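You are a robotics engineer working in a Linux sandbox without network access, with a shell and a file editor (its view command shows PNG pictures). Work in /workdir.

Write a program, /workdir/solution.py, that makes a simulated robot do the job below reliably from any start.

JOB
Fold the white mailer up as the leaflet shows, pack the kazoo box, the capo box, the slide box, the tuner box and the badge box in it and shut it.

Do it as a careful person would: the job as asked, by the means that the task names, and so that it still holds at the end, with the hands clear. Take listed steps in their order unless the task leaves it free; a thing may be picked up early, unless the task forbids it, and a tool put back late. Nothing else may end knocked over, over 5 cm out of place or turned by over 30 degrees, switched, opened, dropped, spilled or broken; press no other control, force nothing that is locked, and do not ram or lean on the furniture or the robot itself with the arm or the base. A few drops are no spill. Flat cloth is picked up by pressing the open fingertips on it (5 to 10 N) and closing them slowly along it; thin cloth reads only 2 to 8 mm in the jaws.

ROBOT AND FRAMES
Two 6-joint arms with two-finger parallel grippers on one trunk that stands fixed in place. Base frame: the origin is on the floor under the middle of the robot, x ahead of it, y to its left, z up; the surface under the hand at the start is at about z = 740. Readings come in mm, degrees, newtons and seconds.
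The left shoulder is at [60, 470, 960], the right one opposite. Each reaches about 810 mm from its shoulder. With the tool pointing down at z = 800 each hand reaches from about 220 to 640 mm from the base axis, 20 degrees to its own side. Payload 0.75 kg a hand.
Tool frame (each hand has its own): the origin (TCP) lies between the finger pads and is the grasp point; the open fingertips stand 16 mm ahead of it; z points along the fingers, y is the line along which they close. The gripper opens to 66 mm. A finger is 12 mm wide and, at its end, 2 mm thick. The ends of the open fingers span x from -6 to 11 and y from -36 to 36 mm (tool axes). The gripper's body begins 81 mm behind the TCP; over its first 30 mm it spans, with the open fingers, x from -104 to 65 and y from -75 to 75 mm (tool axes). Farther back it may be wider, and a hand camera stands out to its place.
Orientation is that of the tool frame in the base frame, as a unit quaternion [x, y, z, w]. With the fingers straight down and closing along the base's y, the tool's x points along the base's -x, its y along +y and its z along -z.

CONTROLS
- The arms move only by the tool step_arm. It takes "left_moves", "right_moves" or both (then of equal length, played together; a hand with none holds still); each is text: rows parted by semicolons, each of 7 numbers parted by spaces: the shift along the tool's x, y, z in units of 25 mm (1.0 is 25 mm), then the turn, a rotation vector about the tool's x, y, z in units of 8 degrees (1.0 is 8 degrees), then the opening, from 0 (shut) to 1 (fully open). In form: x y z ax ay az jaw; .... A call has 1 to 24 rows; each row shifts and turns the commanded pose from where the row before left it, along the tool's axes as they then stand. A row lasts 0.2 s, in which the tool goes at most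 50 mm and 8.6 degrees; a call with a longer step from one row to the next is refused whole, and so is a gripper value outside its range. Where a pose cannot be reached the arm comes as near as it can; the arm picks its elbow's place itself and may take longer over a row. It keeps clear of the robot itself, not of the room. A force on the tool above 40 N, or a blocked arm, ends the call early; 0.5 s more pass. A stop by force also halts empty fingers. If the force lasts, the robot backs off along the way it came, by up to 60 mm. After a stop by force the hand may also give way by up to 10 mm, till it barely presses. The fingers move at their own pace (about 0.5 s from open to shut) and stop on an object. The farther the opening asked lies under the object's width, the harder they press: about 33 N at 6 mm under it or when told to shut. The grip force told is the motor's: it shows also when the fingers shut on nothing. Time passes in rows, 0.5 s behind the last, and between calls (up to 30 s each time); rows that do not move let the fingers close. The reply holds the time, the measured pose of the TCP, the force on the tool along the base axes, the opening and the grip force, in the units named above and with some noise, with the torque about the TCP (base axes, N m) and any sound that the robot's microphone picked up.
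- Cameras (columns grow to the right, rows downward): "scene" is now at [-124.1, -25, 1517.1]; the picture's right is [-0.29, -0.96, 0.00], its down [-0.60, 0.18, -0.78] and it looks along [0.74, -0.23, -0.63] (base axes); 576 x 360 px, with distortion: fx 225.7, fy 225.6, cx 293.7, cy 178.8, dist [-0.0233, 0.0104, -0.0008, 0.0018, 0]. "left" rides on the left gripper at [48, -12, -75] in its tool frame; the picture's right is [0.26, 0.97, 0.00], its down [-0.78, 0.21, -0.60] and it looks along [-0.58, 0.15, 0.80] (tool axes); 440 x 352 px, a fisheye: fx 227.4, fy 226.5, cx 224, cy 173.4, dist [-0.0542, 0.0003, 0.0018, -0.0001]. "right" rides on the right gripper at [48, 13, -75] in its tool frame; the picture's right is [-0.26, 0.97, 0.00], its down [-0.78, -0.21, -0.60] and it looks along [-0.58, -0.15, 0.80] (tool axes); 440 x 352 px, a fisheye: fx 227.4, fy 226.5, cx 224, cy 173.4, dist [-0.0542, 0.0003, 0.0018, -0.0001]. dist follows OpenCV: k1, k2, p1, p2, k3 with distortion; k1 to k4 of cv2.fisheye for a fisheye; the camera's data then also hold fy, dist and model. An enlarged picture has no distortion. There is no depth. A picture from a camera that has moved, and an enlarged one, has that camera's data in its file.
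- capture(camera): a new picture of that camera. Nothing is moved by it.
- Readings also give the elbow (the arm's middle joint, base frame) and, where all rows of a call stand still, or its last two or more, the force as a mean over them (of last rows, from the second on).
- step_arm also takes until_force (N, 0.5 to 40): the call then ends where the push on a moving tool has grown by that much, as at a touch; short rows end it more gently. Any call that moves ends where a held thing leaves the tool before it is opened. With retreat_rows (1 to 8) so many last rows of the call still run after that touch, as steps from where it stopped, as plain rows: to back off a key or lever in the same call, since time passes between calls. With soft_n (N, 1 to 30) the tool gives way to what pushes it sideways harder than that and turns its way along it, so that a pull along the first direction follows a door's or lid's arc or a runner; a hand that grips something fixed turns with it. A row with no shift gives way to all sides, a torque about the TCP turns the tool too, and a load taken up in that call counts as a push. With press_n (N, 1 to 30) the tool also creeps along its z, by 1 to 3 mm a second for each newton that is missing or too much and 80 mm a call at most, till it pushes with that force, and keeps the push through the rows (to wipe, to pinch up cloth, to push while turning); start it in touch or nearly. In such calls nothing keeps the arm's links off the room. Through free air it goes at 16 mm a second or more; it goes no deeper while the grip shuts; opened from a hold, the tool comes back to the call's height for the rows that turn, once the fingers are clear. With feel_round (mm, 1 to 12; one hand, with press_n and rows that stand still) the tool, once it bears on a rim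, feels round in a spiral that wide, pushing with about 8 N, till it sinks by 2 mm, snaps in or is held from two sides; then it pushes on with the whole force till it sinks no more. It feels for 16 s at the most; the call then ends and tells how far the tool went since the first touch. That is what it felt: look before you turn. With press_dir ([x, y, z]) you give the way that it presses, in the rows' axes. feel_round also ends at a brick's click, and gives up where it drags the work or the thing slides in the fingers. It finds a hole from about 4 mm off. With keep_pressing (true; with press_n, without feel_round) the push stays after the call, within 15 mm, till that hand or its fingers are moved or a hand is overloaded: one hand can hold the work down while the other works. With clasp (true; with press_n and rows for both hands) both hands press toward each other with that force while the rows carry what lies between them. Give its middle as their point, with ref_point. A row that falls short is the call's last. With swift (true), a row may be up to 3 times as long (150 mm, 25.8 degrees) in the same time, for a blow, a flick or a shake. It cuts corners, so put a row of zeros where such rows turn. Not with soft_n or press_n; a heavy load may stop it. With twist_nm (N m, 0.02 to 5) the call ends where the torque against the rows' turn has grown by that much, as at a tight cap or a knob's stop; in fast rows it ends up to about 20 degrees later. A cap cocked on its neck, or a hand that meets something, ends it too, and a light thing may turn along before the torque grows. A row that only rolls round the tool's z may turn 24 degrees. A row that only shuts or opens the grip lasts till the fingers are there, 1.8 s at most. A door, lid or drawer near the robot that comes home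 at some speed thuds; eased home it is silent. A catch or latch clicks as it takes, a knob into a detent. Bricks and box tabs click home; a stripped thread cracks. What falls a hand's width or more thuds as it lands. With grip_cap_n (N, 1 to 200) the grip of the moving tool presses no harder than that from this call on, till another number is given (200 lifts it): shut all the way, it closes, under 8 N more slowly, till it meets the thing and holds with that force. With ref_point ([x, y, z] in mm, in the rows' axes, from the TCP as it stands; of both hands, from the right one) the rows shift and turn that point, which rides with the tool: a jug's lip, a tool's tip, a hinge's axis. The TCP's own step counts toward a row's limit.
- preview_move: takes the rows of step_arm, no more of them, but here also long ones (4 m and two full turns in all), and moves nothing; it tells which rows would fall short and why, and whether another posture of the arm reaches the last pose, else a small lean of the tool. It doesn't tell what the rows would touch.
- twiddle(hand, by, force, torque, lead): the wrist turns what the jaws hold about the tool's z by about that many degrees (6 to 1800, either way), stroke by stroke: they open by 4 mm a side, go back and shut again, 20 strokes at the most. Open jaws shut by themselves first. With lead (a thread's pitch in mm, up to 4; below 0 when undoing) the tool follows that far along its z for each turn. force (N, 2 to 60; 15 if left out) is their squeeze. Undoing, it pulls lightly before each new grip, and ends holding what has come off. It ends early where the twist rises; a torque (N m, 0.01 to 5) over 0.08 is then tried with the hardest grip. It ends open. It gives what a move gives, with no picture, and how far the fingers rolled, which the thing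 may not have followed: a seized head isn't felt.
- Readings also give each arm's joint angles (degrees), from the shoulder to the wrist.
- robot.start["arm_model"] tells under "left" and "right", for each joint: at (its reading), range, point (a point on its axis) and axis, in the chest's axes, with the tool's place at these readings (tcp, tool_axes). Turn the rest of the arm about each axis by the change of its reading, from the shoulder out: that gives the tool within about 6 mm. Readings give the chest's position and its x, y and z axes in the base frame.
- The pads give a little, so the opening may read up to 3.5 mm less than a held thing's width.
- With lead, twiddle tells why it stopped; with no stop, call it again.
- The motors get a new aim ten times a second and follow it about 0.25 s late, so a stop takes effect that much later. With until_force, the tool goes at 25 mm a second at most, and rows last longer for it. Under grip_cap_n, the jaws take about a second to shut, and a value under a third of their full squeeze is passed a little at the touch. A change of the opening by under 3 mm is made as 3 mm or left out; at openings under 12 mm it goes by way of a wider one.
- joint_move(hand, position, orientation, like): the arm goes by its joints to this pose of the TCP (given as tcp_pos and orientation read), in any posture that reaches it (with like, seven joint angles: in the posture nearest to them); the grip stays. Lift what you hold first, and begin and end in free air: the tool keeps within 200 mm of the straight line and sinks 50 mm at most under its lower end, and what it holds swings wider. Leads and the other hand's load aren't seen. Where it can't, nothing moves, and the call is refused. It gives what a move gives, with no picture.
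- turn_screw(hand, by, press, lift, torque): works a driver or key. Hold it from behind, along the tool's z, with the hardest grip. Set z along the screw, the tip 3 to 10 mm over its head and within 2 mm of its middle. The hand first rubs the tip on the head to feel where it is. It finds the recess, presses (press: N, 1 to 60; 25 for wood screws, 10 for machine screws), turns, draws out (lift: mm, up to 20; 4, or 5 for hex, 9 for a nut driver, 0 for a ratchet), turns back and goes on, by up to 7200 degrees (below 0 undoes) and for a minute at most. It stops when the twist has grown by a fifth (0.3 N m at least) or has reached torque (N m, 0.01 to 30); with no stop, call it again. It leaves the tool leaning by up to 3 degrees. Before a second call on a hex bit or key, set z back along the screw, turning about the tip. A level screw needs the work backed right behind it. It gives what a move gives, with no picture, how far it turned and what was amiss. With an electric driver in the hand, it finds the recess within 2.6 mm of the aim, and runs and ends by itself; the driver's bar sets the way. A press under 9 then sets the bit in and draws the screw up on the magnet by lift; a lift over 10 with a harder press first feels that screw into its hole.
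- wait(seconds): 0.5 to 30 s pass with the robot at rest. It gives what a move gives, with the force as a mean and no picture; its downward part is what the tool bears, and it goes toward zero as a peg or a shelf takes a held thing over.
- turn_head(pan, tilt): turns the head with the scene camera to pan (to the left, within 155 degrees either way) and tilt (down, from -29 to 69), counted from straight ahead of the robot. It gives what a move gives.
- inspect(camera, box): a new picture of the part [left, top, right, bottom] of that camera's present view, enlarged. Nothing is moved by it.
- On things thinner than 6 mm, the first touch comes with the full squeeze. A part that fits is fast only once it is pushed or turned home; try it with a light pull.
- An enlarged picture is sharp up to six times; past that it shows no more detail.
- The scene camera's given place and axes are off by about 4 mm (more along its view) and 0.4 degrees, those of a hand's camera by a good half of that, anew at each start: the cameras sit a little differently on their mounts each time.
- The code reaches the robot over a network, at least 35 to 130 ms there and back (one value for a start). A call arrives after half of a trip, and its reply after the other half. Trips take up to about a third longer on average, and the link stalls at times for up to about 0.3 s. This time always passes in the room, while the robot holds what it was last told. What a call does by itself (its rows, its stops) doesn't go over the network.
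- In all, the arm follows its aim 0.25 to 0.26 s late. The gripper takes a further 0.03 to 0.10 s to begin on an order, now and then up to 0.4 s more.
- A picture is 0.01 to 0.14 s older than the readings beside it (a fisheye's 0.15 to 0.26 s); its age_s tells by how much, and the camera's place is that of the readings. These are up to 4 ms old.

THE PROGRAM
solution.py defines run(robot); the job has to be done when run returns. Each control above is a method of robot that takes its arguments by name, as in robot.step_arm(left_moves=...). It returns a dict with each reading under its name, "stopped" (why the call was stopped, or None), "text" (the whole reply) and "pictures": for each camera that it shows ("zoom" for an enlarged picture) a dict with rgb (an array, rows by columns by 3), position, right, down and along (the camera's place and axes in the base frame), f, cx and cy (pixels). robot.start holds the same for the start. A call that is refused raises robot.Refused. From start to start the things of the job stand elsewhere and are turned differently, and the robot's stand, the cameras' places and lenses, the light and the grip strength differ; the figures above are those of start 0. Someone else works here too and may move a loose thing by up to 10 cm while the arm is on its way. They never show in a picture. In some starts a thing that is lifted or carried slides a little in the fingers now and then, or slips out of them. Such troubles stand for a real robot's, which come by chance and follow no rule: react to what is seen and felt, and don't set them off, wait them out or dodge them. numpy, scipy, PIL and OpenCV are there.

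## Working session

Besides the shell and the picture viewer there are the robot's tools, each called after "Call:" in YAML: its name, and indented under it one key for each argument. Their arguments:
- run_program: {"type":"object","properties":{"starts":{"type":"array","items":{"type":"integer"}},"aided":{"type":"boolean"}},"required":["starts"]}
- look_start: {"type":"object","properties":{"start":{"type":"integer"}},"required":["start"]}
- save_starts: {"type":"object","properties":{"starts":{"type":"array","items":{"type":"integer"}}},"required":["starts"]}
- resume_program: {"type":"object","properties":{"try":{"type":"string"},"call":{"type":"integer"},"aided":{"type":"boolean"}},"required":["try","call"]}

Start 0 reads:
t: 0.0
left_tcp_pos: [332.8, 121.4, 1021.6]
left_orientation: [0.001, 1.0, 0.005, -0.004]
left_contact_force: [0.2, -0.4, -0.6]
left_ft_torque: [-0.02, 0.03, -0.01]
left_opening: 66.0
left_finger_force: 0.0
left_joint angles: [52.0, 17.1, 0.0, 74.4, 0.0, 89.2, 51.8]
left_elbow: [149.8, 356.1, 1228.9]
right_tcp_pos: [324.3, -142.2, 1025.4]
right_orientation: [0.0, 1.0, -0.005, -0.003]
right_contact_force: [-0.3, 0.1, 0.0]
right_ft_torque: [-0.01, -0.02, 0.02]
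right_opening: 66.0
right_finger_force: 0.1
right_joint angles: [51.2, 12.7, 0.0, 80.1, -0.1, 87.9, 51.1]
right_elbow: [138.1, -374.0, 1240.0]
chest position: [0.0, -0.0, 960.1]
chest axes: [[1.0, -0.0002, 0.0], [0.0002, 1.0, 0.0], [0.0, 0.0, 1.0]]
head pan, tilt: [-16.8, 39.0]
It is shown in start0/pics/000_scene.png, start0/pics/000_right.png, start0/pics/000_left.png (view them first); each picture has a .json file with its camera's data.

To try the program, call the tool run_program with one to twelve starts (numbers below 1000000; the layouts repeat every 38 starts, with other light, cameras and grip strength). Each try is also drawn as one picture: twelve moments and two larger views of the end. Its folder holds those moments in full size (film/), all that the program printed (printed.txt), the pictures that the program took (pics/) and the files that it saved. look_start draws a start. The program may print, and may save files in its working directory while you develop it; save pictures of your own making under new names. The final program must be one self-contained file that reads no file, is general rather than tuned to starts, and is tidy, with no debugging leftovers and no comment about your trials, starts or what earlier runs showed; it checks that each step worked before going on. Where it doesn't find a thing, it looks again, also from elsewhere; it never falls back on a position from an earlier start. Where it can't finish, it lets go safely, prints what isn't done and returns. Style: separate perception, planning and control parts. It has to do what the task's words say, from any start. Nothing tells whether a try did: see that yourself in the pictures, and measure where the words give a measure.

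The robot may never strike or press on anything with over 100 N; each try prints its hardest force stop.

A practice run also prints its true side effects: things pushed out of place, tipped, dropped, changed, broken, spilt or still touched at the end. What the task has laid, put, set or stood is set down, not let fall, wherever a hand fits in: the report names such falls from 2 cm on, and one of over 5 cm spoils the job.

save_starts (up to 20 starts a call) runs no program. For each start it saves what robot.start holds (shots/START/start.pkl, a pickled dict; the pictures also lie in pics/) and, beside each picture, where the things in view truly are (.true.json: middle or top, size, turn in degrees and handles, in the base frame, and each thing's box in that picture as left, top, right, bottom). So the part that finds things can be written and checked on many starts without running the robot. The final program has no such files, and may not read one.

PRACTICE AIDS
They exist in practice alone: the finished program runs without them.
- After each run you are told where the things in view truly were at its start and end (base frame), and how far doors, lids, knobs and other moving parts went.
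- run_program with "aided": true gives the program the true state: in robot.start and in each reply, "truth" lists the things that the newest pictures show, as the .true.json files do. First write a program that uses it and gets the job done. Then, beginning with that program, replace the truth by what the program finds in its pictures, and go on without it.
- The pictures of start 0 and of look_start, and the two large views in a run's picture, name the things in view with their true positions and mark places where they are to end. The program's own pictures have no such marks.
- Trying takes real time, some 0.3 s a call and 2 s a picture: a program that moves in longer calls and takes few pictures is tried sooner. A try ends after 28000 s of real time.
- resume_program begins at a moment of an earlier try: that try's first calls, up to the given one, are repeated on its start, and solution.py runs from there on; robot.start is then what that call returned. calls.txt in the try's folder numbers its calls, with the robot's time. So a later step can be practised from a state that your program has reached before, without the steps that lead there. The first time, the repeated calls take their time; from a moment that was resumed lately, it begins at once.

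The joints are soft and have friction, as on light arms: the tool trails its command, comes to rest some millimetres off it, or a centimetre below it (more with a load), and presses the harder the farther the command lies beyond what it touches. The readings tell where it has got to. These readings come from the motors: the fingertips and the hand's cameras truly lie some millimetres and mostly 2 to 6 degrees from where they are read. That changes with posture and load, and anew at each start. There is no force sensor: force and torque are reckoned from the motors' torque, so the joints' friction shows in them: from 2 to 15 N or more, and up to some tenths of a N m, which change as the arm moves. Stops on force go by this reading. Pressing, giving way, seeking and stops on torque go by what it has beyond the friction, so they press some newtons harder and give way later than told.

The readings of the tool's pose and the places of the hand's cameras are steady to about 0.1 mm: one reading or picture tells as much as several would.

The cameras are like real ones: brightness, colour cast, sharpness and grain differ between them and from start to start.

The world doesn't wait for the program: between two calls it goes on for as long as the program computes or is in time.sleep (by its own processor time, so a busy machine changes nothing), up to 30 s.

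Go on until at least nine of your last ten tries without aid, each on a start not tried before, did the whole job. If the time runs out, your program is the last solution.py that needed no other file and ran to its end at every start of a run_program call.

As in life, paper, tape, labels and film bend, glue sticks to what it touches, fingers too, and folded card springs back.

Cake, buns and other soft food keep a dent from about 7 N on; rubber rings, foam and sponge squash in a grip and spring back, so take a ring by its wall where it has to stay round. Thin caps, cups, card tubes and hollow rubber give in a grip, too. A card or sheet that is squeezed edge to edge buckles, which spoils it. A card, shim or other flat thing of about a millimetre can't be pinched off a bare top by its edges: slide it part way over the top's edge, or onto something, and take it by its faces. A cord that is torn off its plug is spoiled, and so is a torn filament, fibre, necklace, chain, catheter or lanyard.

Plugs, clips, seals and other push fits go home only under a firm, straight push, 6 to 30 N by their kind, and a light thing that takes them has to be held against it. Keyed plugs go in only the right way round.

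```bash
cd /workdir; ls -laR . | head -50; cat start0/pics/*.json; nproc; free -g; python3 -c "import numpy, scipy, cv2, PIL; print(numpy.__version__, scipy.__version__, cv2.__version__, PIL.__version__)"; python3 --version
```

```text
.:
total 16
drwxr-xr-x  4 agent agent 4096 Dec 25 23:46 .
drwxr-xr-x 22 root  root  4096 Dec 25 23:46 ..
drwxr-xr-x  2 agent agent 4096 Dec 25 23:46 pics
drwxr-xr-x  3 agent agent 4096 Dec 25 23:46 start0

./pics:
total 8
drwxr-xr-x 2 agent agent 4096 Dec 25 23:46 .
drwxr-xr-x 4 agent agent 4096 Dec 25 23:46 ..

./start0:
total 12
drwxr-xr-x 3 agent agent 4096 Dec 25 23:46 .
drwxr-xr-x 4 agent agent 4096 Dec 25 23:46 ..
drwxr-xr-x 2 agent agent 4096 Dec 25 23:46 pics

./start0/pics:
total 864
drwxr-xr-x 2 agent agent   4096 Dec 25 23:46 .
drwxr-xr-x 3 agent agent   4096 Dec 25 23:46 ..
-rw-r--r-- 1 agent agent    272 Jan  1  1970 000_left.json
-rw-r--r-- 1 agent agent 261973 Jan  1  1970 000_left.png
-rw-r--r-- 1 agent agent    275 Jan  1  1970 000_right.json
-rw-r--r-- 1 agent agent 237879 Jan  1  1970 000_right.png
-rw-r--r-- 1 agent agent    277 Jan  1  1970 000_scene.json
-rw-r--r-- 1 agent agent 357065 Jan  1  1970 000_scene.png
{"position": [285.9, 107.2, 1095.8], "right": [-0.2533, 0.9673, 0.0113], "down": [0.781, 0.1976, 0.5924], "along": [0.5708, 0.1589, -0.8056], "f": 227.4, "cx": 224.0, "cy": 173.4, "fy": 226.5, "dist": [-0.0542, 0.0003, 0.0018, -0.0001], "model": "fisheye", "age_s": 0.197}{"position": [276.2, -127.7, 1101.1], "right": [0.2554, 0.9667, -0.011], "down": [0.7794, -0.1992, 0.5941], "along": [0.5721, -0.1604, -0.8044], "f": 227.4, "cx": 224.0, "cy": 173.4, "fy": 226.5, "dist": [-0.0542, 0.0003, 0.0018, -0.0001], "model": "fisheye", "age_s": 0.182}{"position": [-124.1, -25.0, 1517.1], "right": [-0.2898, -0.9571, 0.0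], "down": [-0.6018, 0.1822, -0.7776], "along": [0.7442, -0.2254, -0.6288], "f": 225.7, "cx": 293.7, "cy": 178.8, "fy": 225.6, "dist": [-0.0233, 0.0104, -0.0008, 0.0018, 0], "model": "radial", "age_s": 0.036}2
               total        used        free      shared  buff/cache   available
Mem:               3           0           3           0           0           3
Swap:              0           0           0
2.3.5 1.16.1 4.12.0 12.3.0
Python 3.13.15
```

View /workdir/start0/pics/000_scene.png

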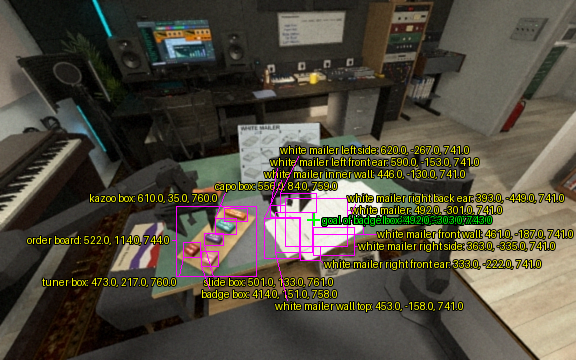

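View /workdir/start0/pics/000_left.png

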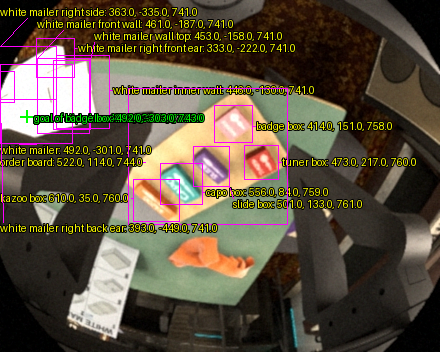

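View /workdir/start0/pics/000_right.png

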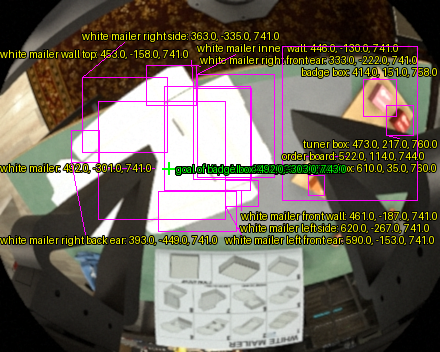

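Call:
save_starts:
  starts: [0,1,2,3,4,5,6,7,8,9,10,11,12,13,14,15,16,17,18,19]

```text
shots/0: start.pkl, pics/000_scene.true.json, pics/000_right.true.json, pics/000_left.true.json
shots/1: start.pkl, pics/000_scene.true.json, pics/000_right.true.json, pics/000_left.true.json
shots/2: start.pkl, pics/000_scene.true.json, pics/000_right.true.json, pics/000_left.true.json
shots/3: start.pkl, pics/000_scene.true.json, pics/000_right.true.json, pics/000_left.true.json
shots/4: start.pkl, pics/000_scene.true.json, pics/000_right.true.json, pics/000_left.true.json
shots/5: start.pkl, pics/000_scene.true.json, pics/000_right.true.json, pics/000_left.true.json
shots/6: start.pkl, pics/000_scene.true.json, pics/000_right.true.json, pics/000_left.true.json
shots/7: start.pkl, pics/000_scene.true.json, pics/000_right.true.json, pics/000_left.true.json
shots/8: start.pkl, pics/000_scene.true.json, pics/000_right.true.json, pics/000_left.true.json
shots/9: start.pkl, pics/000_scene.true.json, pics/000_right.true.json, pics/000_left.true.json
shots/10: start.pkl, pics/000_scene.true.json, pics/000_right.true.json, pics/000_left.true.json
shots/11: start.pkl, pics/000_scene.true.json, pics/000_right.true.json, pics/000_left.true.json
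shots/12: start.pkl, pics/000_scene.true.json, pics/000_right.true.json, pics/000_left.true.json
shots/13: start.pkl, pics/000_scene.true.json, pics/000_right.true.json, pics/000_left.true.json
shots/14: start.pkl, pics/000_scene.true.json, pics/000_right.true.json, pics/000_left.true.json
shots/15: start.pkl, pics/000_scene.true.json, pics/000_right.true.json, pics/000_left.true.json
shots/16: start.pkl, pics/000_scene.true.json, pics/000_right.true.json, pics/000_left.true.json
shots/17: start.pkl, pics/000_scene.true.json, pics/000_right.true.json, pics/000_left.true.json
shots/18: start.pkl, pics/000_scene.true.json, pics/000_right.true.json, pics/000_left.true.json
shots/19: start.pkl, pics/000_scene.true.json, pics/000_right.true.json, pics/000_left.true.json
```

```bash
cd /workdir; ls -R shots/0; python3 -c "
import json
for c in ['scene','right','left']:
    d=json.load(open(f'shots/0/pics/000_{c}.true.json'))
    print(c, type(d))
    for x in (d if isinstance(d,list) else d.items()): print(x)
"
python3 -c "
import pickle
d=pickle.load(open('shots/0/start.pkl','rb'))
for k,v in d.items():
    if k=='pictures':
        for c,p in v.items(): print(c,{kk:(vv if kk!='rgb' else vv.shape) for kk,vv in p.items()})
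    else: print(k,repr(v))
"
```

```text
shots/0:
pics
start.pkl

shots/0/pics:
000_left.json
000_left.png
000_left.true.json
000_right.json
000_right.png
000_right.true.json
000_scene.json
000_scene.png
000_scene.true.json
scene <class 'dict'>
('time_s', 0.0)
('things', [{'name': 'white mailer', 'centre': [492.0, -301.0, 741.0], 'size': [213.0, 183.0, 3.0], 'yaw': -165.0, 'tilt': 0, 'foot_top_z': [740.0, 743.0], 'box': [285, 198, 347, 246]}, {'name': 'kazoo box', 'centre': [610.0, 35.0, 760.0], 'size': [100.0, 28.0, 22.0], 'yaw': -129.0, 'tilt': 0, 'foot_top_z': [749.0, 771.0], 'box': [224, 208, 247, 221]}, {'name': 'white mailer inside', 'top': [492.0, -303.0, 743.0], 'size': [186.0, 146.0], 'yaw': -165.0}, {'name': 'capo box', 'centre': [556.0, 84.0, 759.0], 'size': [80.0, 40.0, 20.0], 'yaw': -136.0, 'tilt': 0, 'foot_top_z': [749.0, 769.0], 'box': [215, 218, 236, 234]}, {'name': 'slide box', 'centre': [501.0, 133.0, 761.0], 'size': [66.0, 26.0, 24.0], 'yaw': -127.0, 'tilt': 0, 'foot_top_z': [749.0, 773.0], 'box': [204, 233, 223, 245]}, {'name': 'tuner box', 'centre': [473.0, 217.0, 760.0], 'size': [46.0, 40.0, 22.0], 'yaw': -135.0, 'tilt': 0, 'foot_top_z': [749.0, 771.0], 'box': [183, 242, 200, 257]}, {'name': 'badge box', 'centre': [414.0, 151.0, 758.0], 'size': [42.0, 42.0, 18.0], 'yaw': -128.0, 'tilt': 0, 'foot_top_z': [749.0, 767.0], 'box': [201, 251, 218, 266]}, {'name': 'white mailer right front ear', 'centre': [333.0, -222.0, 741.0], 'handles': [[331.0, -199.0, 741.0]], 'moves': 'turns', 'axis': [0.97, 0.26, 0.0], 'pivot': [340.0, -250.0, 741.0], 'now': -0.0, 'shut_open': [90.0, 0.0], 'box': [300, 246, 320, 260]}, {'name': 'white mailer inner wall', 'centre': [446.0, -130.0, 741.0], 'handles': [[441.0, -112.0, 741.0]], 'moves': 'turns', 'axis': [0.97, 0.26, 0.0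], 'pivot': [453.0, -155.0, 741.0], 'now': -0.0, 'shut_open': [90.0, 0.0], 'box': [264, 218, 299, 258]}, {'name': 'white mailer wall top', 'centre': [453.0, -158.0, 741.0], 'moves': 'turns', 'axis': [0.97, 0.26, 0.0], 'pivot': [454.0, -161.0, 741.0], 'now': -0.0, 'shut_open': [90.0, 0.0], 'box': [275, 217, 300, 252]}, {'name': 'white mailer front wall', 'centre': [461.0, -187.0, 741.0], 'moves': 'turns', 'axis': [0.97, 0.26, 0.0], 'pivot': [468.0, -213.0, 741.0], 'now': -0.0, 'shut_open': [90.0, 0.0], 'box': [275, 212, 312, 252]}, {'name': 'order board', 'centre': [522.0, 114.0, 744.0], 'size': [170.0, 300.0, 9.0], 'yaw': -132.0, 'tilt': 0, 'foot_top_z': [740.0, 749.0], 'box': [176, 206, 256, 276]}, {'name': 'white mailer right side', 'centre': [363.0, -335.0, 741.0], 'moves': 'turns', 'axis': [-0.26, 0.97, 0.0], 'pivot': [389.0, -328.0, 741.0], 'now': 0.0, 'shut_open': [90.0, 0.0], 'box': [313, 227, 354, 255]}, {'name': 'white mailer left front ear', 'centre': [590.0, -153.0, 741.0], 'handles': [[574.0, -134.0, 741.0]], 'moves': 'turns', 'axis': [0.97, 0.26, 0.0], 'pivot': [598.0, -182.0, 741.0], 'now': -0.0, 'shut_open': [90.0, 0.0], 'box': [270, 205, 285, 217]}, {'name': 'white mailer right back ear', 'centre': [393.0, -449.0, 741.0], 'handles': [[403.0, -470.0, 741.0]], 'moves': 'turns', 'axis': [-0.97, -0.26, 0.0], 'pivot': [385.0, -421.0, 741.0], 'now': 0.0, 'shut_open': [90.0, 0.0], 'box': [347, 221, 363, 234]}, {'name': 'white mailer left side', 'centre': [620.0, -267.0, 741.0], 'moves': 'turns', 'axis': [0.26, -0.97, 0.0], 'pivot': [594.0, -274.0, 741.0], 'now': 0.0, 'shut_open': [90.0, 0.0], 'box': [280, 193, 316, 212]}])
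right <class 'dict'>
('time_s', 0.0)
('things', [{'name': 'white mailer', 'centre': [492.0, -301.0, 741.0], 'size': [213.0, 183.0, 3.0], 'yaw': -165.0, 'tilt': 0, 'foot_top_z': [740.0, 743.0], 'box': [98, 101, 225, 219]}, {'name': 'kazoo box', 'centre': [610.0, 35.0, 760.0], 'size': [100.0, 28.0, 22.0], 'yaw': -129.0, 'tilt': 0, 'foot_top_z': [749.0, 771.0], 'box': [308, 175, 324, 195]}, {'name': 'white mailer inside', 'top': [492.0, -303.0, 743.0], 'size': [186.0, 146.0], 'yaw': -165.0}, {'name': 'capo box', 'centre': [556.0, 84.0, 759.0], 'size': [80.0, 40.0, 20.0], 'yaw': -136.0, 'tilt': 0, 'foot_top_z': [749.0, 769.0]}, {'name': 'slide box', 'centre': [501.0, 133.0, 761.0], 'size': [66.0, 26.0, 24.0], 'yaw': -127.0, 'tilt': 0, 'foot_top_z': [749.0, 773.0]}, {'name': 'tuner box', 'centre': [473.0, 217.0, 760.0], 'size': [46.0, 40.0, 22.0], 'yaw': -135.0, 'tilt': 0, 'foot_top_z': [749.0, 771.0], 'box': [386, 105, 413, 135]}, {'name': 'badge box', 'centre': [414.0, 151.0, 758.0], 'size': [42.0, 42.0, 18.0], 'yaw': -128.0, 'tilt': 0, 'foot_top_z': [749.0, 767.0], 'box': [363, 79, 396, 116]}, {'name': 'white mailer right front ear', 'centre': [333.0, -222.0, 741.0], 'handles': [[331.0, -199.0, 741.0]], 'moves': 'turns', 'axis': [0.97, 0.26, 0.0], 'pivot': [340.0, -250.0, 741.0], 'now': -0.0, 'shut_open': [90.0, 0.0], 'box': [146, 65, 196, 105]}, {'name': 'white mailer inner wall', 'centre': [446.0, -130.0, 741.0], 'handles': [[441.0, -112.0, 741.0]], 'moves': 'turns', 'axis': [0.97, 0.26, 0.0], 'pivot': [453.0, -155.0, 741.0], 'now': -0.0, 'shut_open': [90.0, 0.0], 'box': [197, 74, 274, 177]}, {'name': 'white mailer wall top', 'centre': [453.0, -158.0, 741.0], 'moves': 'turns', 'axis': [0.97, 0.26, 0.0], 'pivot': [454.0, -161.0, 741.0], 'now': -0.0, 'shut_open': [90.0, 0.0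], 'box': [193, 88, 251, 179]}, {'name': 'white mailer front wall', 'centre': [461.0, -187.0, 741.0], 'moves': 'turns', 'axis': [0.97, 0.26, 0.0], 'pivot': [468.0, -213.0, 741.0], 'now': -0.0, 'shut_open': [90.0, 0.0], 'box': [164, 86, 250, 190]}, {'name': 'order board', 'centre': [522.0, 114.0, 744.0], 'size': [170.0, 300.0, 9.0], 'yaw': -132.0, 'tilt': 0, 'foot_top_z': [740.0, 749.0], 'box': [282, 46, 417, 200]}, {'name': 'white mailer right side', 'centre': [363.0, -335.0, 741.0], 'moves': 'turns', 'axis': [-0.26, 0.97, 0.0], 'pivot': [389.0, -328.0, 741.0], 'now': 0.0, 'shut_open': [90.0, 0.0], 'box': [82, 77, 167, 152]}, {'name': 'white mailer left front ear', 'centre': [590.0, -153.0, 741.0], 'handles': [[574.0, -134.0, 741.0]], 'moves': 'turns', 'axis': [0.97, 0.26, 0.0], 'pivot': [598.0, -182.0, 741.0], 'now': -0.0, 'shut_open': [90.0, 0.0], 'box': [225, 180, 258, 206]}, {'name': 'white mailer right back ear', 'centre': [393.0, -449.0, 741.0], 'handles': [[403.0, -470.0, 741.0]], 'moves': 'turns', 'axis': [-0.97, -0.26, 0.0], 'pivot': [385.0, -421.0, 741.0], 'now': 0.0, 'shut_open': [90.0, 0.0], 'box': [71, 130, 99, 162]}, {'name': 'white mailer left side', 'centre': [620.0, -267.0, 741.0], 'moves': 'turns', 'axis': [0.26, -0.97, 0.0], 'pivot': [594.0, -274.0, 741.0], 'now': 0.0, 'shut_open': [90.0, 0.0], 'box': [158, 191, 236, 231]}])
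left <class 'dict'>
('time_s', 0.0)
('things', [{'name': 'white mailer', 'centre': [492.0, -301.0, 741.0], 'size': [213.0, 183.0, 3.0], 'yaw': -165.0, 'tilt': 0, 'foot_top_z': [740.0, 743.0], 'box': [0, 64, 72, 143]}, {'name': 'kazoo box', 'centre': [610.0, 35.0, 760.0], 'size': [100.0, 28.0, 22.0], 'yaw': -129.0, 'tilt': 0, 'foot_top_z': [749.0, 771.0], 'box': [133, 179, 179, 221]}, {'name': 'white mailer inside', 'top': [492.0, -303.0, 743.0], 'size': [186.0, 146.0], 'yaw': -165.0}, {'name': 'capo box', 'centre': [556.0, 84.0, 759.0], 'size': [80.0, 40.0, 20.0], 'yaw': -136.0, 'tilt': 0, 'foot_top_z': [749.0, 769.0], 'box': [160, 163, 202, 204]}, {'name': 'slide box', 'centre': [501.0, 133.0, 761.0], 'size': [66.0, 26.0, 24.0], 'yaw': -127.0, 'tilt': 0, 'foot_top_z': [749.0, 773.0], 'box': [193, 146, 229, 186]}, {'name': 'tuner box', 'centre': [473.0, 217.0, 760.0], 'size': [46.0, 40.0, 22.0], 'yaw': -135.0, 'tilt': 0, 'foot_top_z': [749.0, 771.0], 'box': [244, 145, 278, 179]}, {'name': 'badge box', 'centre': [414.0, 151.0, 758.0], 'size': [42.0, 42.0, 18.0], 'yaw': -128.0, 'tilt': 0, 'foot_top_z': [749.0, 767.0], 'box': [214, 105, 252, 142]}, {'name': 'white mailer right front ear', 'centre': [333.0, -222.0, 741.0], 'handles': [[331.0, -199.0, 741.0]], 'moves': 'turns', 'axis': [0.97, 0.26, 0.0], 'pivot': [340.0, -250.0, 741.0], 'now': -0.0, 'shut_open': [90.0, 0.0], 'box': [36, 38, 74, 77]}, {'name': 'white mailer inner wall', 'centre': [446.0, -130.0, 741.0], 'handles': [[441.0, -112.0, 741.0]], 'moves': 'turns', 'axis': [0.97, 0.26, 0.0], 'pivot': [453.0, -155.0, 741.0], 'now': -0.0, 'shut_open': [90.0, 0.0], 'box': [56, 55, 109, 128]}, {'name': 'white mailer wall top', 'centre': [453.0, -158.0, 741.0], 'moves': 'turns', 'axis': [0.97, 0.26, 0.0], 'pivot': [454.0,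 -161.0, 741.0], 'now': -0.0, 'shut_open': [90.0, 0.0], 'box': [53, 60, 90, 129]}, {'name': 'white mailer front wall', 'centre': [461.0, -187.0, 741.0], 'moves': 'turns', 'axis': [0.97, 0.26, 0.0], 'pivot': [468.0, -213.0, 741.0], 'now': -0.0, 'shut_open': [90.0, 0.0], 'box': [37, 58, 89, 133]}, {'name': 'order board', 'centre': [522.0, 114.0, 744.0], 'size': [170.0, 300.0, 9.0], 'yaw': -132.0, 'tilt': 0, 'foot_top_z': [740.0, 749.0], 'box': [128, 88, 287, 224]}, {'name': 'white mailer right side', 'centre': [363.0, -335.0, 741.0], 'moves': 'turns', 'axis': [-0.26, 0.97, 0.0], 'pivot': [389.0, -328.0, 741.0], 'now': 0.0, 'shut_open': [90.0, 0.0], 'box': [-1, 46, 56, 99]}, {'name': 'white mailer left front ear', 'centre': [590.0, -153.0, 741.0], 'handles': [[574.0, -134.0, 741.0]], 'moves': 'turns', 'axis': [0.97, 0.26, 0.0], 'pivot': [598.0, -182.0, 741.0], 'now': -0.0, 'shut_open': [90.0, 0.0]}, {'name': 'white mailer right back ear', 'centre': [393.0, -449.0, 741.0], 'handles': [[403.0, -470.0, 741.0]], 'moves': 'turns', 'axis': [-0.97, -0.26, 0.0], 'pivot': [385.0, -421.0, 741.0], 'now': 0.0, 'shut_open': [90.0, 0.0], 'box': [-7, 71, 14, 102]}, {'name': 'white mailer left side', 'centre': [620.0, -267.0, 741.0], 'moves': 'turns', 'axis': [0.26, -0.97, 0.0], 'pivot': [594.0, -274.0, 741.0], 'now': 0.0, 'shut_open': [90.0, 0.0]}])
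stopped None
text 't: 0.0\nleft_tcp_pos: [332.8, 121.4, 1021.6]\nleft_orientation: [0.001, 1.0, 0.005, -0.004]\nleft_contact_force: [0.2, -0.4, -0.6]\nleft_ft_torque: [-0.02, 0.03, -0.01]\nleft_opening: 66.0\nleft_finger_force: 0.0\nleft_joint angles: [52.0, 17.1, 0.0, 74.4, 0.0, 89.2, 51.8]\nleft_elbow: [149.8, 356.1, 1228.9]\nright_tcp_pos: [324.3, -142.2, 1025.4]\nright_orientation: [0.0, 1.0, -0.005, -0.003]\nright_contact_force: [-0.3, 0.1, 0.0]\nright_ft_torque: [-0.01, -0.02, 0.02]\nright_opening: 66.0\nright_finger_force: 0.1\nright_joint angles: [51.2, 12.7, 0.0, 80.1, -0.1, 87.9, 51.1]\nright_elbow: [138.1, -374.0, 1240.0]\nchest position: [0.0, -0.0, 960.1]\nchest axes: [[1.0, -0.0002, 0.0], [0.0002, 1.0, 0.0], [0.0, 0.0, 1.0]]\nhead pan, tilt: [-16.8, 39.0]'
t 0.0
left_tcp_pos [332.8, 121.4, 1021.6]
left_orientation [0.001, 1.0, 0.005, -0.004]
left_contact_force [0.2, -0.4, -0.6]
left_ft_torque [-0.02, 0.03, -0.01]
left_opening 66.0
left_finger_force 0.0
left_joint angles [52.0, 17.1, 0.0, 74.4, 0.0, 89.2, 51.8]
left_elbow [149.8, 356.1, 1228.9]
right_tcp_pos [324.3, -142.2, 1025.4]
right_orientation [0.0, 1.0, -0.005, -0.003]
right_contact_force [-0.3, 0.1, 0.0]
right_ft_torque [-0.01, -0.02, 0.02]
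right_opening 66.0
right_finger_force 0.1
right_joint angles [51.2, 12.7, 0.0, 80.1, -0.1, 87.9, 51.1]
right_elbow [138.1, -374.0, 1240.0]
chest position [0.0, -0.0, 960.1]
chest axes [[1.0, -0.0002, 0.0], [0.0002, 1.0, 0.0], [0.0, 0.0, 1.0]]
head pan, tilt [-16.8, 39.0]
scene {'position': array([-124.1,  -25. , 1517.1]), 'right': array([-0.2898, -0.9571,  0.    ]), 'down': array([-0.6018,  0.1822, -0.7776]), 'along': array([ 0.7442, -0.2254, -0.6288]), 'f': 225.7, 'cx': 293.7, 'cy': 178.8, 'fy': 225.6, 'dist': array([-0.0233,  0.0104, -0.0008,  0.0018,  0.    ]), 'model': 'radial', 'age_s': 0.036, 'rgb': (360, 576, 3)}
right {'position': array([ 276.2, -127.7, 1101.1]), 'right': array([ 0.2554,  0.9667, -0.011 ]), 'down': array([ 0.7794, -0.1992,  0.5941]), 'along': array([ 0.5721, -0.1604, -0.8044]), 'f': 227.4, 'cx': 224.0, 'cy': 173.4, 'fy': 226.5, 'dist': array([-0.0542,  0.0003,  0.0018, -0.0001]), 'model': 'fisheye', 'age_s': 0.182, 'rgb': (352, 440, 3)}
left {'position': array([ 285.9,  107.2, 1095.8]), 'right': array([-0.2533,  0.9673,  0.0113]), 'down': array([0.781 , 0.1976, 0.5924]), 'along': array([ 0.5708,  0.1589, -0.8056]), 'f': 227.4, 'cx': 224.0, 'cy': 173.4, 'fy': 226.5, 'dist': array([-0.0542,  0.0003,  0.0018, -0.0001]), 'model': 'fisheye', 'age_s': 0.197, 'rgb': (352, 440, 3)}
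arm_model {'left': {'at': [51.95, 17.1, 0.0, 74.45, 0.03, 89.19, 51.79], 'range': [[-175.0, 175.0], [-104.0, 70.0], [0.0, 0.0], [2.0, 178.0], [-175.0, 175.0], [-105.0, 126.0], [-175.0, 175.0]], 'point': [[60.0, 470.0, -48.1], [60.0, 470.0, 0.0], [60.0, 470.0, 0.0], [149.4, 355.7, 269.2], [272.7, 198.3, 263.9], [334.3, 119.6, 261.2], [333.4, 120.6, 156.4]], 'axis': [[0.0, 0.0, -1.0], [0.7875, 0.6163, 0.0], [0.0, 0.0, 0.0], [0.7875, 0.6163, 0.0], [-0.6161, 0.7872, 0.0269], [0.7875, 0.6163, -0.0004], [0.0082, -0.0097, 0.9999]], 'slides': [False, False, False, False, False, False, False], 'tcp': [332.7, 121.5, 61.4], 'tool_axes': [[-1.0, 0.0021, 0.0074], [0.0021, 1.0, 0.0097], [-0.0074, 0.0097, -0.9999]]}, 'right': {'at': [51.17, 12.65, 0.0, 80.14, -0.07, 87.86, 51.08], 'range': [[-175.0, 175.0], [-104.0, 70.0], [0.0, 0.0], [2.0, 178.0], [-175.0, 175.0], [-105.0, 126.0], [-175.0, 175.0]], 'point': [[60.0, -470.0, -48.0], [60.0, -470.0, 0.0], [60.0, -470.0, 0.0], [137.6, -373.5, 279.7], [262.9, -217.9, 269.9], [325.5, -140.1, 265.0], [324.8, -141.1, 160.3]], 'axis': [[0.0, 0.0, 1.0], [-0.7791, 0.6269, 0.0], [0.0, 0.0, 0.0], [-0.7791, 0.6269, 0.0], [0.6262, 0.7781, -0.0488], [-0.7791, 0.6269, -0.0012], [-0.0062, -0.0097, -0.9999]], 'slides': [False, False, False, False, False, False, False], 'tcp': [324.3, -142.0, 65.3], 'tool_axes': [[-1.0, -0.0009, 0.0054], [-0.001, 1.0, -0.0097], [-0.0054, -0.0097, -0.9999]]}}
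```

Call:
save_starts:
  starts: [20,21,22,23,24,25,26,27,28,29,30,31,32,33,34,35,36,37]

```text
shots/20: start.pkl, pics/000_scene.true.json, pics/000_right.true.json, pics/000_left.true.json
shots/21: start.pkl, pics/000_scene.true.json, pics/000_right.true.json, pics/000_left.true.json
shots/22: start.pkl, pics/000_scene.true.json, pics/000_right.true.json, pics/000_left.true.json
shots/23: start.pkl, pics/000_scene.true.json, pics/000_right.true.json, pics/000_left.true.json
shots/24: start.pkl, pics/000_scene.true.json, pics/000_right.true.json, pics/000_left.true.json
shots/25: start.pkl, pics/000_scene.true.json, pics/000_right.true.json, pics/000_left.true.json
shots/26: start.pkl, pics/000_scene.true.json, pics/000_right.true.json, pics/000_left.true.json
shots/27: start.pkl, pics/000_scene.true.json, pics/000_right.true.json, pics/000_left.true.json
shots/28: start.pkl, pics/000_scene.true.json, pics/000_right.true.json, pics/000_left.true.json
shots/29: start.pkl, pics/000_scene.true.json, pics/000_right.true.json, pics/000_left.true.json
shots/30: start.pkl, pics/000_scene.true.json, pics/000_right.true.json, pics/000_left.true.json
shots/31: start.pkl, pics/000_scene.true.json, pics/000_right.true.json, pics/000_left.true.json
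shots/32: start.pkl, pics/000_scene.true.json, pics/000_right.true.json, pics/000_left.true.json
shots/33: start.pkl, pics/000_scene.true.json, pics/000_right.true.json, pics/000_left.true.json
shots/34: start.pkl, pics/000_scene.true.json, pics/000_right.true.json, pics/000_left.true.json
shots/35: start.pkl, pics/000_scene.true.json, pics/000_right.true.json, pics/000_left.true.json
shots/36: start.pkl, pics/000_scene.true.json, pics/000_right.true.json, pics/000_left.true.json
shots/37: start.pkl, pics/000_scene.true.json, pics/000_right.true.json, pics/000_left.true.json
```

```bash
cd /workdir; mkdir -p tools view; cat > tools/summ.py <<'E'
import json,pickle,numpy as np
for s in range(38):
    T={}
    for c in ['scene','right','left']:
        for t in json.load(open(f'shots/{s}/pics/000_{c}.true.json'))['things']: T[t['name']]=t
    d=pickle.load(open(f'shots/{s}/start.pkl','rb'))
    m=T['white mailer']
    print(s,'mailer',m['centre'],m['size'],m['yaw'],'in',T.get('white mailer inside',{}).get('size'),'board',T['order board']['centre'],T['order board']['yaw'],T['order board']['size'], d['head pan, tilt'], d['chest position'])
    print('    ',[(n.split()[0],T[n]['centre'][:2],T[n]['size'],T[n]['yaw']) for n in T if n.endswith(' box')])
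    print('    ',[n for n in T if not n.endswith(' box') and not n.startswith('white mailer') and n!='order board'], len([n for n in T if n.startswith('white mailer')]))
E
python3 tools/summ.py
python3 - <<'E'
import pickle,cv2,numpy as np
ims=[]
for s in range(38):
    d=pickle.load(open(f'/workdir/shots/{s}/start.pkl','rb'))
    im=d['pictures']['scene']['rgb'][100:330,120:460]
    im=cv2.resize(im,None,fx=1.4,fy=1.4,interpolation=cv2.INTER_CUBIC).copy()
    cv2.putText(im,str(s),(5,20),0,0.7,(255,255,0),2)
    ims.append(im)
while len(ims)%4: ims.append(ims[0]*0)
for k in range(0,40,20):
    g=np.vstack([np.hstack(ims[i:i+4]) for i in range(k,k+20,4)])
    cv2.imwrite(f'/workdir/view/all{k}.png',g[...,::-1])
E
```

```text
0 mailer [492.0, -301.0, 741.0] [213.0, 183.0, 3.0] -165.0 in [186.0, 146.0] board [522.0, 114.0, 744.0] -132.0 [170.0, 300.0, 9.0] [-16.8, 39.0] [0.0, -0.0, 960.1]
     [('kazoo', [610.0, 35.0], [100.0, 28.0, 22.0], -129.0), ('capo', [556.0, 84.0], [80.0, 40.0, 20.0], -136.0), ('slide', [501.0, 133.0], [66.0, 26.0, 24.0], -127.0), ('tuner', [473.0, 217.0], [46.0, 40.0, 22.0], -135.0), ('badge', [414.0, 151.0], [42.0, 42.0, 18.0], -128.0)]
     [] 10
1 mailer [473.0, -246.0, 741.0] [213.0, 183.0, 3.0] -178.0 in [186.0, 146.0] board [417.0, 154.0, 744.0] -179.0 [170.0, 300.0, 9.0] [-12.7, 58.6] [-0.1, -0.0, 959.9]
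     [('kazoo', [419.0, 36.0], [100.0, 28.0, 22.0], -176.0), ('capo', [418.0, 109.0], [80.0, 40.0, 20.0], 177.0), ('slide', [417.0, 182.0], [66.0, 26.0, 24.0], -174.0), ('tuner', [460.0, 260.0], [46.0, 40.0, 22.0], 178.0), ('badge', [372.0, 258.0], [42.0, 42.0, 18.0], -175.0)]
     ['orange cloth'] 9
2 mailer [529.0, -347.0, 741.0] [213.0, 183.0, 3.0] 168.0 in [186.0, 146.0] board [541.0, 135.0, 744.0] 26.0 [170.0, 300.0, 9.0] [-2.8, 52.6] [-0.1, 0.1, 960.0]
     [('kazoo', [489.0, 241.0], [100.0, 28.0, 22.0], 29.0), ('capo', [521.0, 176.0], [80.0, 40.0, 20.0], 22.0), ('slide', [554.0, 110.0], [66.0, 26.0, 24.0], 31.0), ('tuner', [548.0, 22.0], [46.0, 40.0, 22.0], 23.0), ('badge', [627.0, 61.0], [42.0, 42.0, 18.0], 30.0)]
     [] 10
3 mailer [397.0, -288.0, 741.0] [213.0, 183.0, 3.0] -170.0 in [186.0, 146.0] board [411.0, 117.0, 744.0] 155.0 [170.0, 300.0, 9.0] [-4.2, 61.6] [0.1, -0.1, 959.9]
     [('kazoo', [361.0, 11.0], [100.0, 28.0, 22.0], 158.0), ('capo', [392.0, 76.0], [80.0, 40.0, 20.0], 151.0), ('slide', [423.0, 142.0], [66.0, 26.0, 24.0], 160.0), ('tuner', [496.0, 193.0], [46.0, 40.0, 22.0], 152.0), ('badge', [417.0, 231.0], [42.0, 42.0, 18.0], 159.0)]
     [] 10
4 mailer [469.0, -221.0, 741.0] [213.0, 183.0, 3.0] -177.0 in [186.0, 146.0] board [449.0, 163.0, 744.0] -139.0 [170.0, 300.0, 9.0] [4.3, 50.3] [0.1, 0.1, 959.9]
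     [('kazoo', [527.0, 74.0], [100.0, 28.0, 22.0], -136.0), ('capo', [479.0, 129.0], [80.0, 40.0, 20.0], -143.0), ('slide', [431.0, 184.0], [66.0, 26.0, 24.0], -134.0), ('tuner', [413.0, 271.0], [46.0, 40.0, 22.0], -142.0), ('badge', [347.0, 213.0], [42.0, 42.0, 18.0], -135.0)]
     [] 10
5 mailer [451.0, -189.0, 741.0] [213.0, 183.0, 3.0] -174.0 in [186.0, 146.0] board [479.0, 244.0, 744.0] -173.0 [170.0, 300.0, 9.0] [12.3, 50.7] [0.1, 0.1, 959.9]
     [('kazoo', [492.0, 127.0], [100.0, 28.0, 22.0], -170.0), ('capo', [484.0, 199.0], [80.0, 40.0, 20.0], -177.0), ('slide', [475.0, 272.0], [66.0, 26.0, 24.0], -168.0), ('tuner', [510.0, 353.0], [46.0, 40.0, 22.0], -176.0), ('badge', [423.0, 343.0], [42.0, 42.0, 18.0], -169.0)]
     [] 10
6 mailer [302.0, -416.0, 741.0] [213.0, 183.0, 3.0] 156.0 in [186.0, 146.0] board [333.0, 84.0, 744.0] 99.0 [170.0, 300.0, 9.0] [-19.9, 53.2] [0.1, -0.2, 960.1]
     [('kazoo', [217.0, 66.0], [100.0, 28.0, 22.0], 102.0), ('capo', [289.0, 77.0], [80.0, 40.0, 20.0], 95.0), ('slide', [361.0, 88.0], [66.0, 26.0, 24.0], 104.0), ('tuner', [444.0, 56.0], [46.0, 40.0, 22.0], 96.0), ('badge', [430.0, 143.0], [42.0, 42.0, 18.0], 103.0)]
     ['mailer leaflet'] 9
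7 mailer [377.0, -321.0, 741.0] [213.0, 183.0, 3.0] 150.0 in [186.0, 146.0] board [403.0, 70.0, 744.0] 98.0 [170.0, 300.0, 9.0] [-22.3, 62.9] [0.1, -0.0, 960.0]
     [('kazoo', [286.0, 54.0], [100.0, 28.0, 22.0], 101.0), ('capo', [358.0, 64.0], [80.0, 40.0, 20.0], 94.0), ('slide', [430.0, 74.0], [66.0, 26.0, 24.0], 103.0), ('tuner', [513.0, 42.0], [46.0, 40.0, 22.0], 95.0), ('badge', [500.0, 129.0], [42.0, 42.0, 18.0], 102.0)]
     ['orange cloth'] 9
8 mailer [407.0, -175.0, 741.0] [213.0, 183.0, 3.0] 165.0 in [186.0, 146.0] board [374.0, 275.0, 744.0] 102.0 [170.0, 300.0, 9.0] [19.0, 53.6] [0.1, 0.0, 959.9]
     [('kazoo', [258.0, 251.0], [100.0, 28.0, 22.0], 105.0), ('capo', [329.0, 266.0], [80.0, 40.0, 20.0], 98.0), ('slide', [401.0, 281.0], [66.0, 26.0, 24.0], 107.0), ('tuner', [485.0, 253.0], [46.0, 40.0, 22.0], 99.0), ('badge', [468.0, 339.0], [42.0, 42.0, 18.0], 106.0)]
     ['orange cloth'] 9
9 mailer [436.0, -203.0, 741.0] [213.0, 183.0, 3.0] 164.0 in [186.0, 146.0] board [427.0, 174.0, 744.0] -13.0 [170.0, 300.0, 9.0] [-13.4, 54.8] [-0.2, 0.1, 960.0]
     [('kazoo', [454.0, 289.0], [100.0, 28.0, 22.0], -10.0), ('capo', [438.0, 218.0], [80.0, 40.0, 20.0], -17.0), ('slide', [421.0, 147.0], [66.0, 26.0, 24.0], -8.0), ('tuner', [361.0, 81.0], [46.0, 40.0, 22.0], -16.0), ('badge', [447.0, 62.0], [42.0, 42.0, 18.0], -9.0)]
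     [] 10
10 mailer [410.0, -231.0, 741.0] [213.0, 183.0, 3.0] -160.0 in [186.0, 146.0] board [391.0, 174.0, 744.0] -14.0 [170.0, 300.0, 9.0] [-5.0, 64.6] [-0.0, 0.0, 960.1]
     [('kazoo', [421.0, 288.0], [100.0, 28.0, 22.0], -11.0), ('capo', [402.0, 217.0], [80.0, 40.0, 20.0], -18.0), ('slide', [384.0, 147.0], [66.0, 26.0, 24.0], -9.0), ('tuner', [322.0, 83.0], [46.0, 40.0, 22.0], -17.0), ('badge', [408.0, 61.0], [42.0, 42.0, 18.0], -10.0)]
     [] 10
11 mailer [455.0, -205.0, 741.0] [213.0, 183.0, 3.0] 173.0 in [186.0, 146.0] board [461.0, 156.0, 744.0] 77.0 [170.0, 300.0, 9.0] [4.6, 50.8] [0.1, -0.1, 960.2]
     [('kazoo', [346.0, 184.0], [100.0, 28.0, 22.0], 80.0), ('capo', [417.0, 167.0], [80.0, 40.0, 20.0], 72.0), ('slide', [488.0, 149.0], [66.0, 26.0, 24.0], 82.0), ('tuner', [553.0, 89.0], [46.0, 40.0, 22.0], 74.0), ('badge', [573.0, 174.0], [42.0, 42.0, 18.0], 81.0)]
     [] 10
12 mailer [437.0, -326.0, 741.0] [213.0, 183.0, 3.0] -160.0 in [186.0, 146.0] board [425.0, 67.0, 744.0] 38.0 [170.0, 300.0, 9.0] [-17.4, 56.5] [-0.0, -0.0, 960.1]
     [('kazoo', [353.0, 160.0], [100.0, 28.0, 22.0], 41.0), ('capo', [397.0, 103.0], [80.0, 40.0, 20.0], 34.0), ('slide', [442.0, 45.0], [66.0, 26.0, 24.0], 43.0), ('tuner', [454.0, -43.0], [46.0, 40.0, 22.0], 35.0), ('badge', [524.0, 11.0], [42.0, 42.0, 18.0], 42.0)]
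     [] 8
13 mailer [401.0, -261.0, 741.0] [213.0, 183.0, 3.0] -154.0 in [186.0, 146.0] board [431.0, 64.0, 744.0] -90.0 [170.0, 300.0, 9.0] [-5.0, 53.3] [-0.1, 0.0, 960.1]
     [('kazoo', [549.0, 64.0], [100.0, 28.0, 22.0], -87.0), ('capo', [476.0, 64.0], [80.0, 40.0, 20.0], -94.0), ('slide', [403.0, 64.0], [66.0, 26.0, 24.0], -85.0), ('tuner', [326.0, 109.0], [46.0, 40.0, 22.0], -93.0), ('badge', [325.0, 21.0], [42.0, 42.0, 18.0], -86.0)]
     [] 10
14 mailer [384.0, -204.0, 741.0] [213.0, 183.0, 3.0] 161.0 in [186.0, 146.0] board [406.0, 180.0, 744.0] 86.0 [170.0, 300.0, 9.0] [-0.5, 58.8] [0.0, 0.1, 959.9]
     [('kazoo', [289.0, 188.0], [100.0, 28.0, 22.0], 89.0), ('capo', [361.0, 184.0], [80.0, 40.0, 20.0], 82.0), ('slide', [434.0, 179.0], [66.0, 26.0, 24.0], 91.0), ('tuner', [508.0, 129.0], [46.0, 40.0, 22.0], 83.0), ('badge', [514.0, 217.0], [42.0, 42.0, 18.0], 90.0)]
     ['orange cloth'] 9
15 mailer [386.0, -307.0, 741.0] [213.0, 183.0, 3.0] 169.0 in [186.0, 146.0] board [442.0, 108.0, 744.0] -84.0 [170.0, 300.0, 9.0] [-26.8, 65.1] [-0.1, -0.1, 960.1]
     [('kazoo', [559.0, 119.0], [100.0, 28.0, 22.0], -81.0), ('capo', [487.0, 112.0], [80.0, 40.0, 20.0], -88.0), ('slide', [414.0, 105.0], [66.0, 26.0, 24.0], -79.0), ('tuner', [333.0, 141.0], [46.0, 40.0, 22.0], -87.0), ('badge', [342.0, 54.0], [42.0, 42.0, 18.0], -80.0)]
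     [] 10Traceback (most recent call last):
  File "/workdir/tools/summ.py", line 8, in <module>
    print(s,'mailer',m['centre'],m['size'],m['yaw'],'in',T.get('white mailer inside',{}).get('size'),'board',T['order board']['centre'],T['order board']['yaw'],T['order board']['size'], d['head pan, tilt'], d['chest position'])
                                                                                                             ~^^^^^^^^^^^^^^^
KeyError: 'order board'
```

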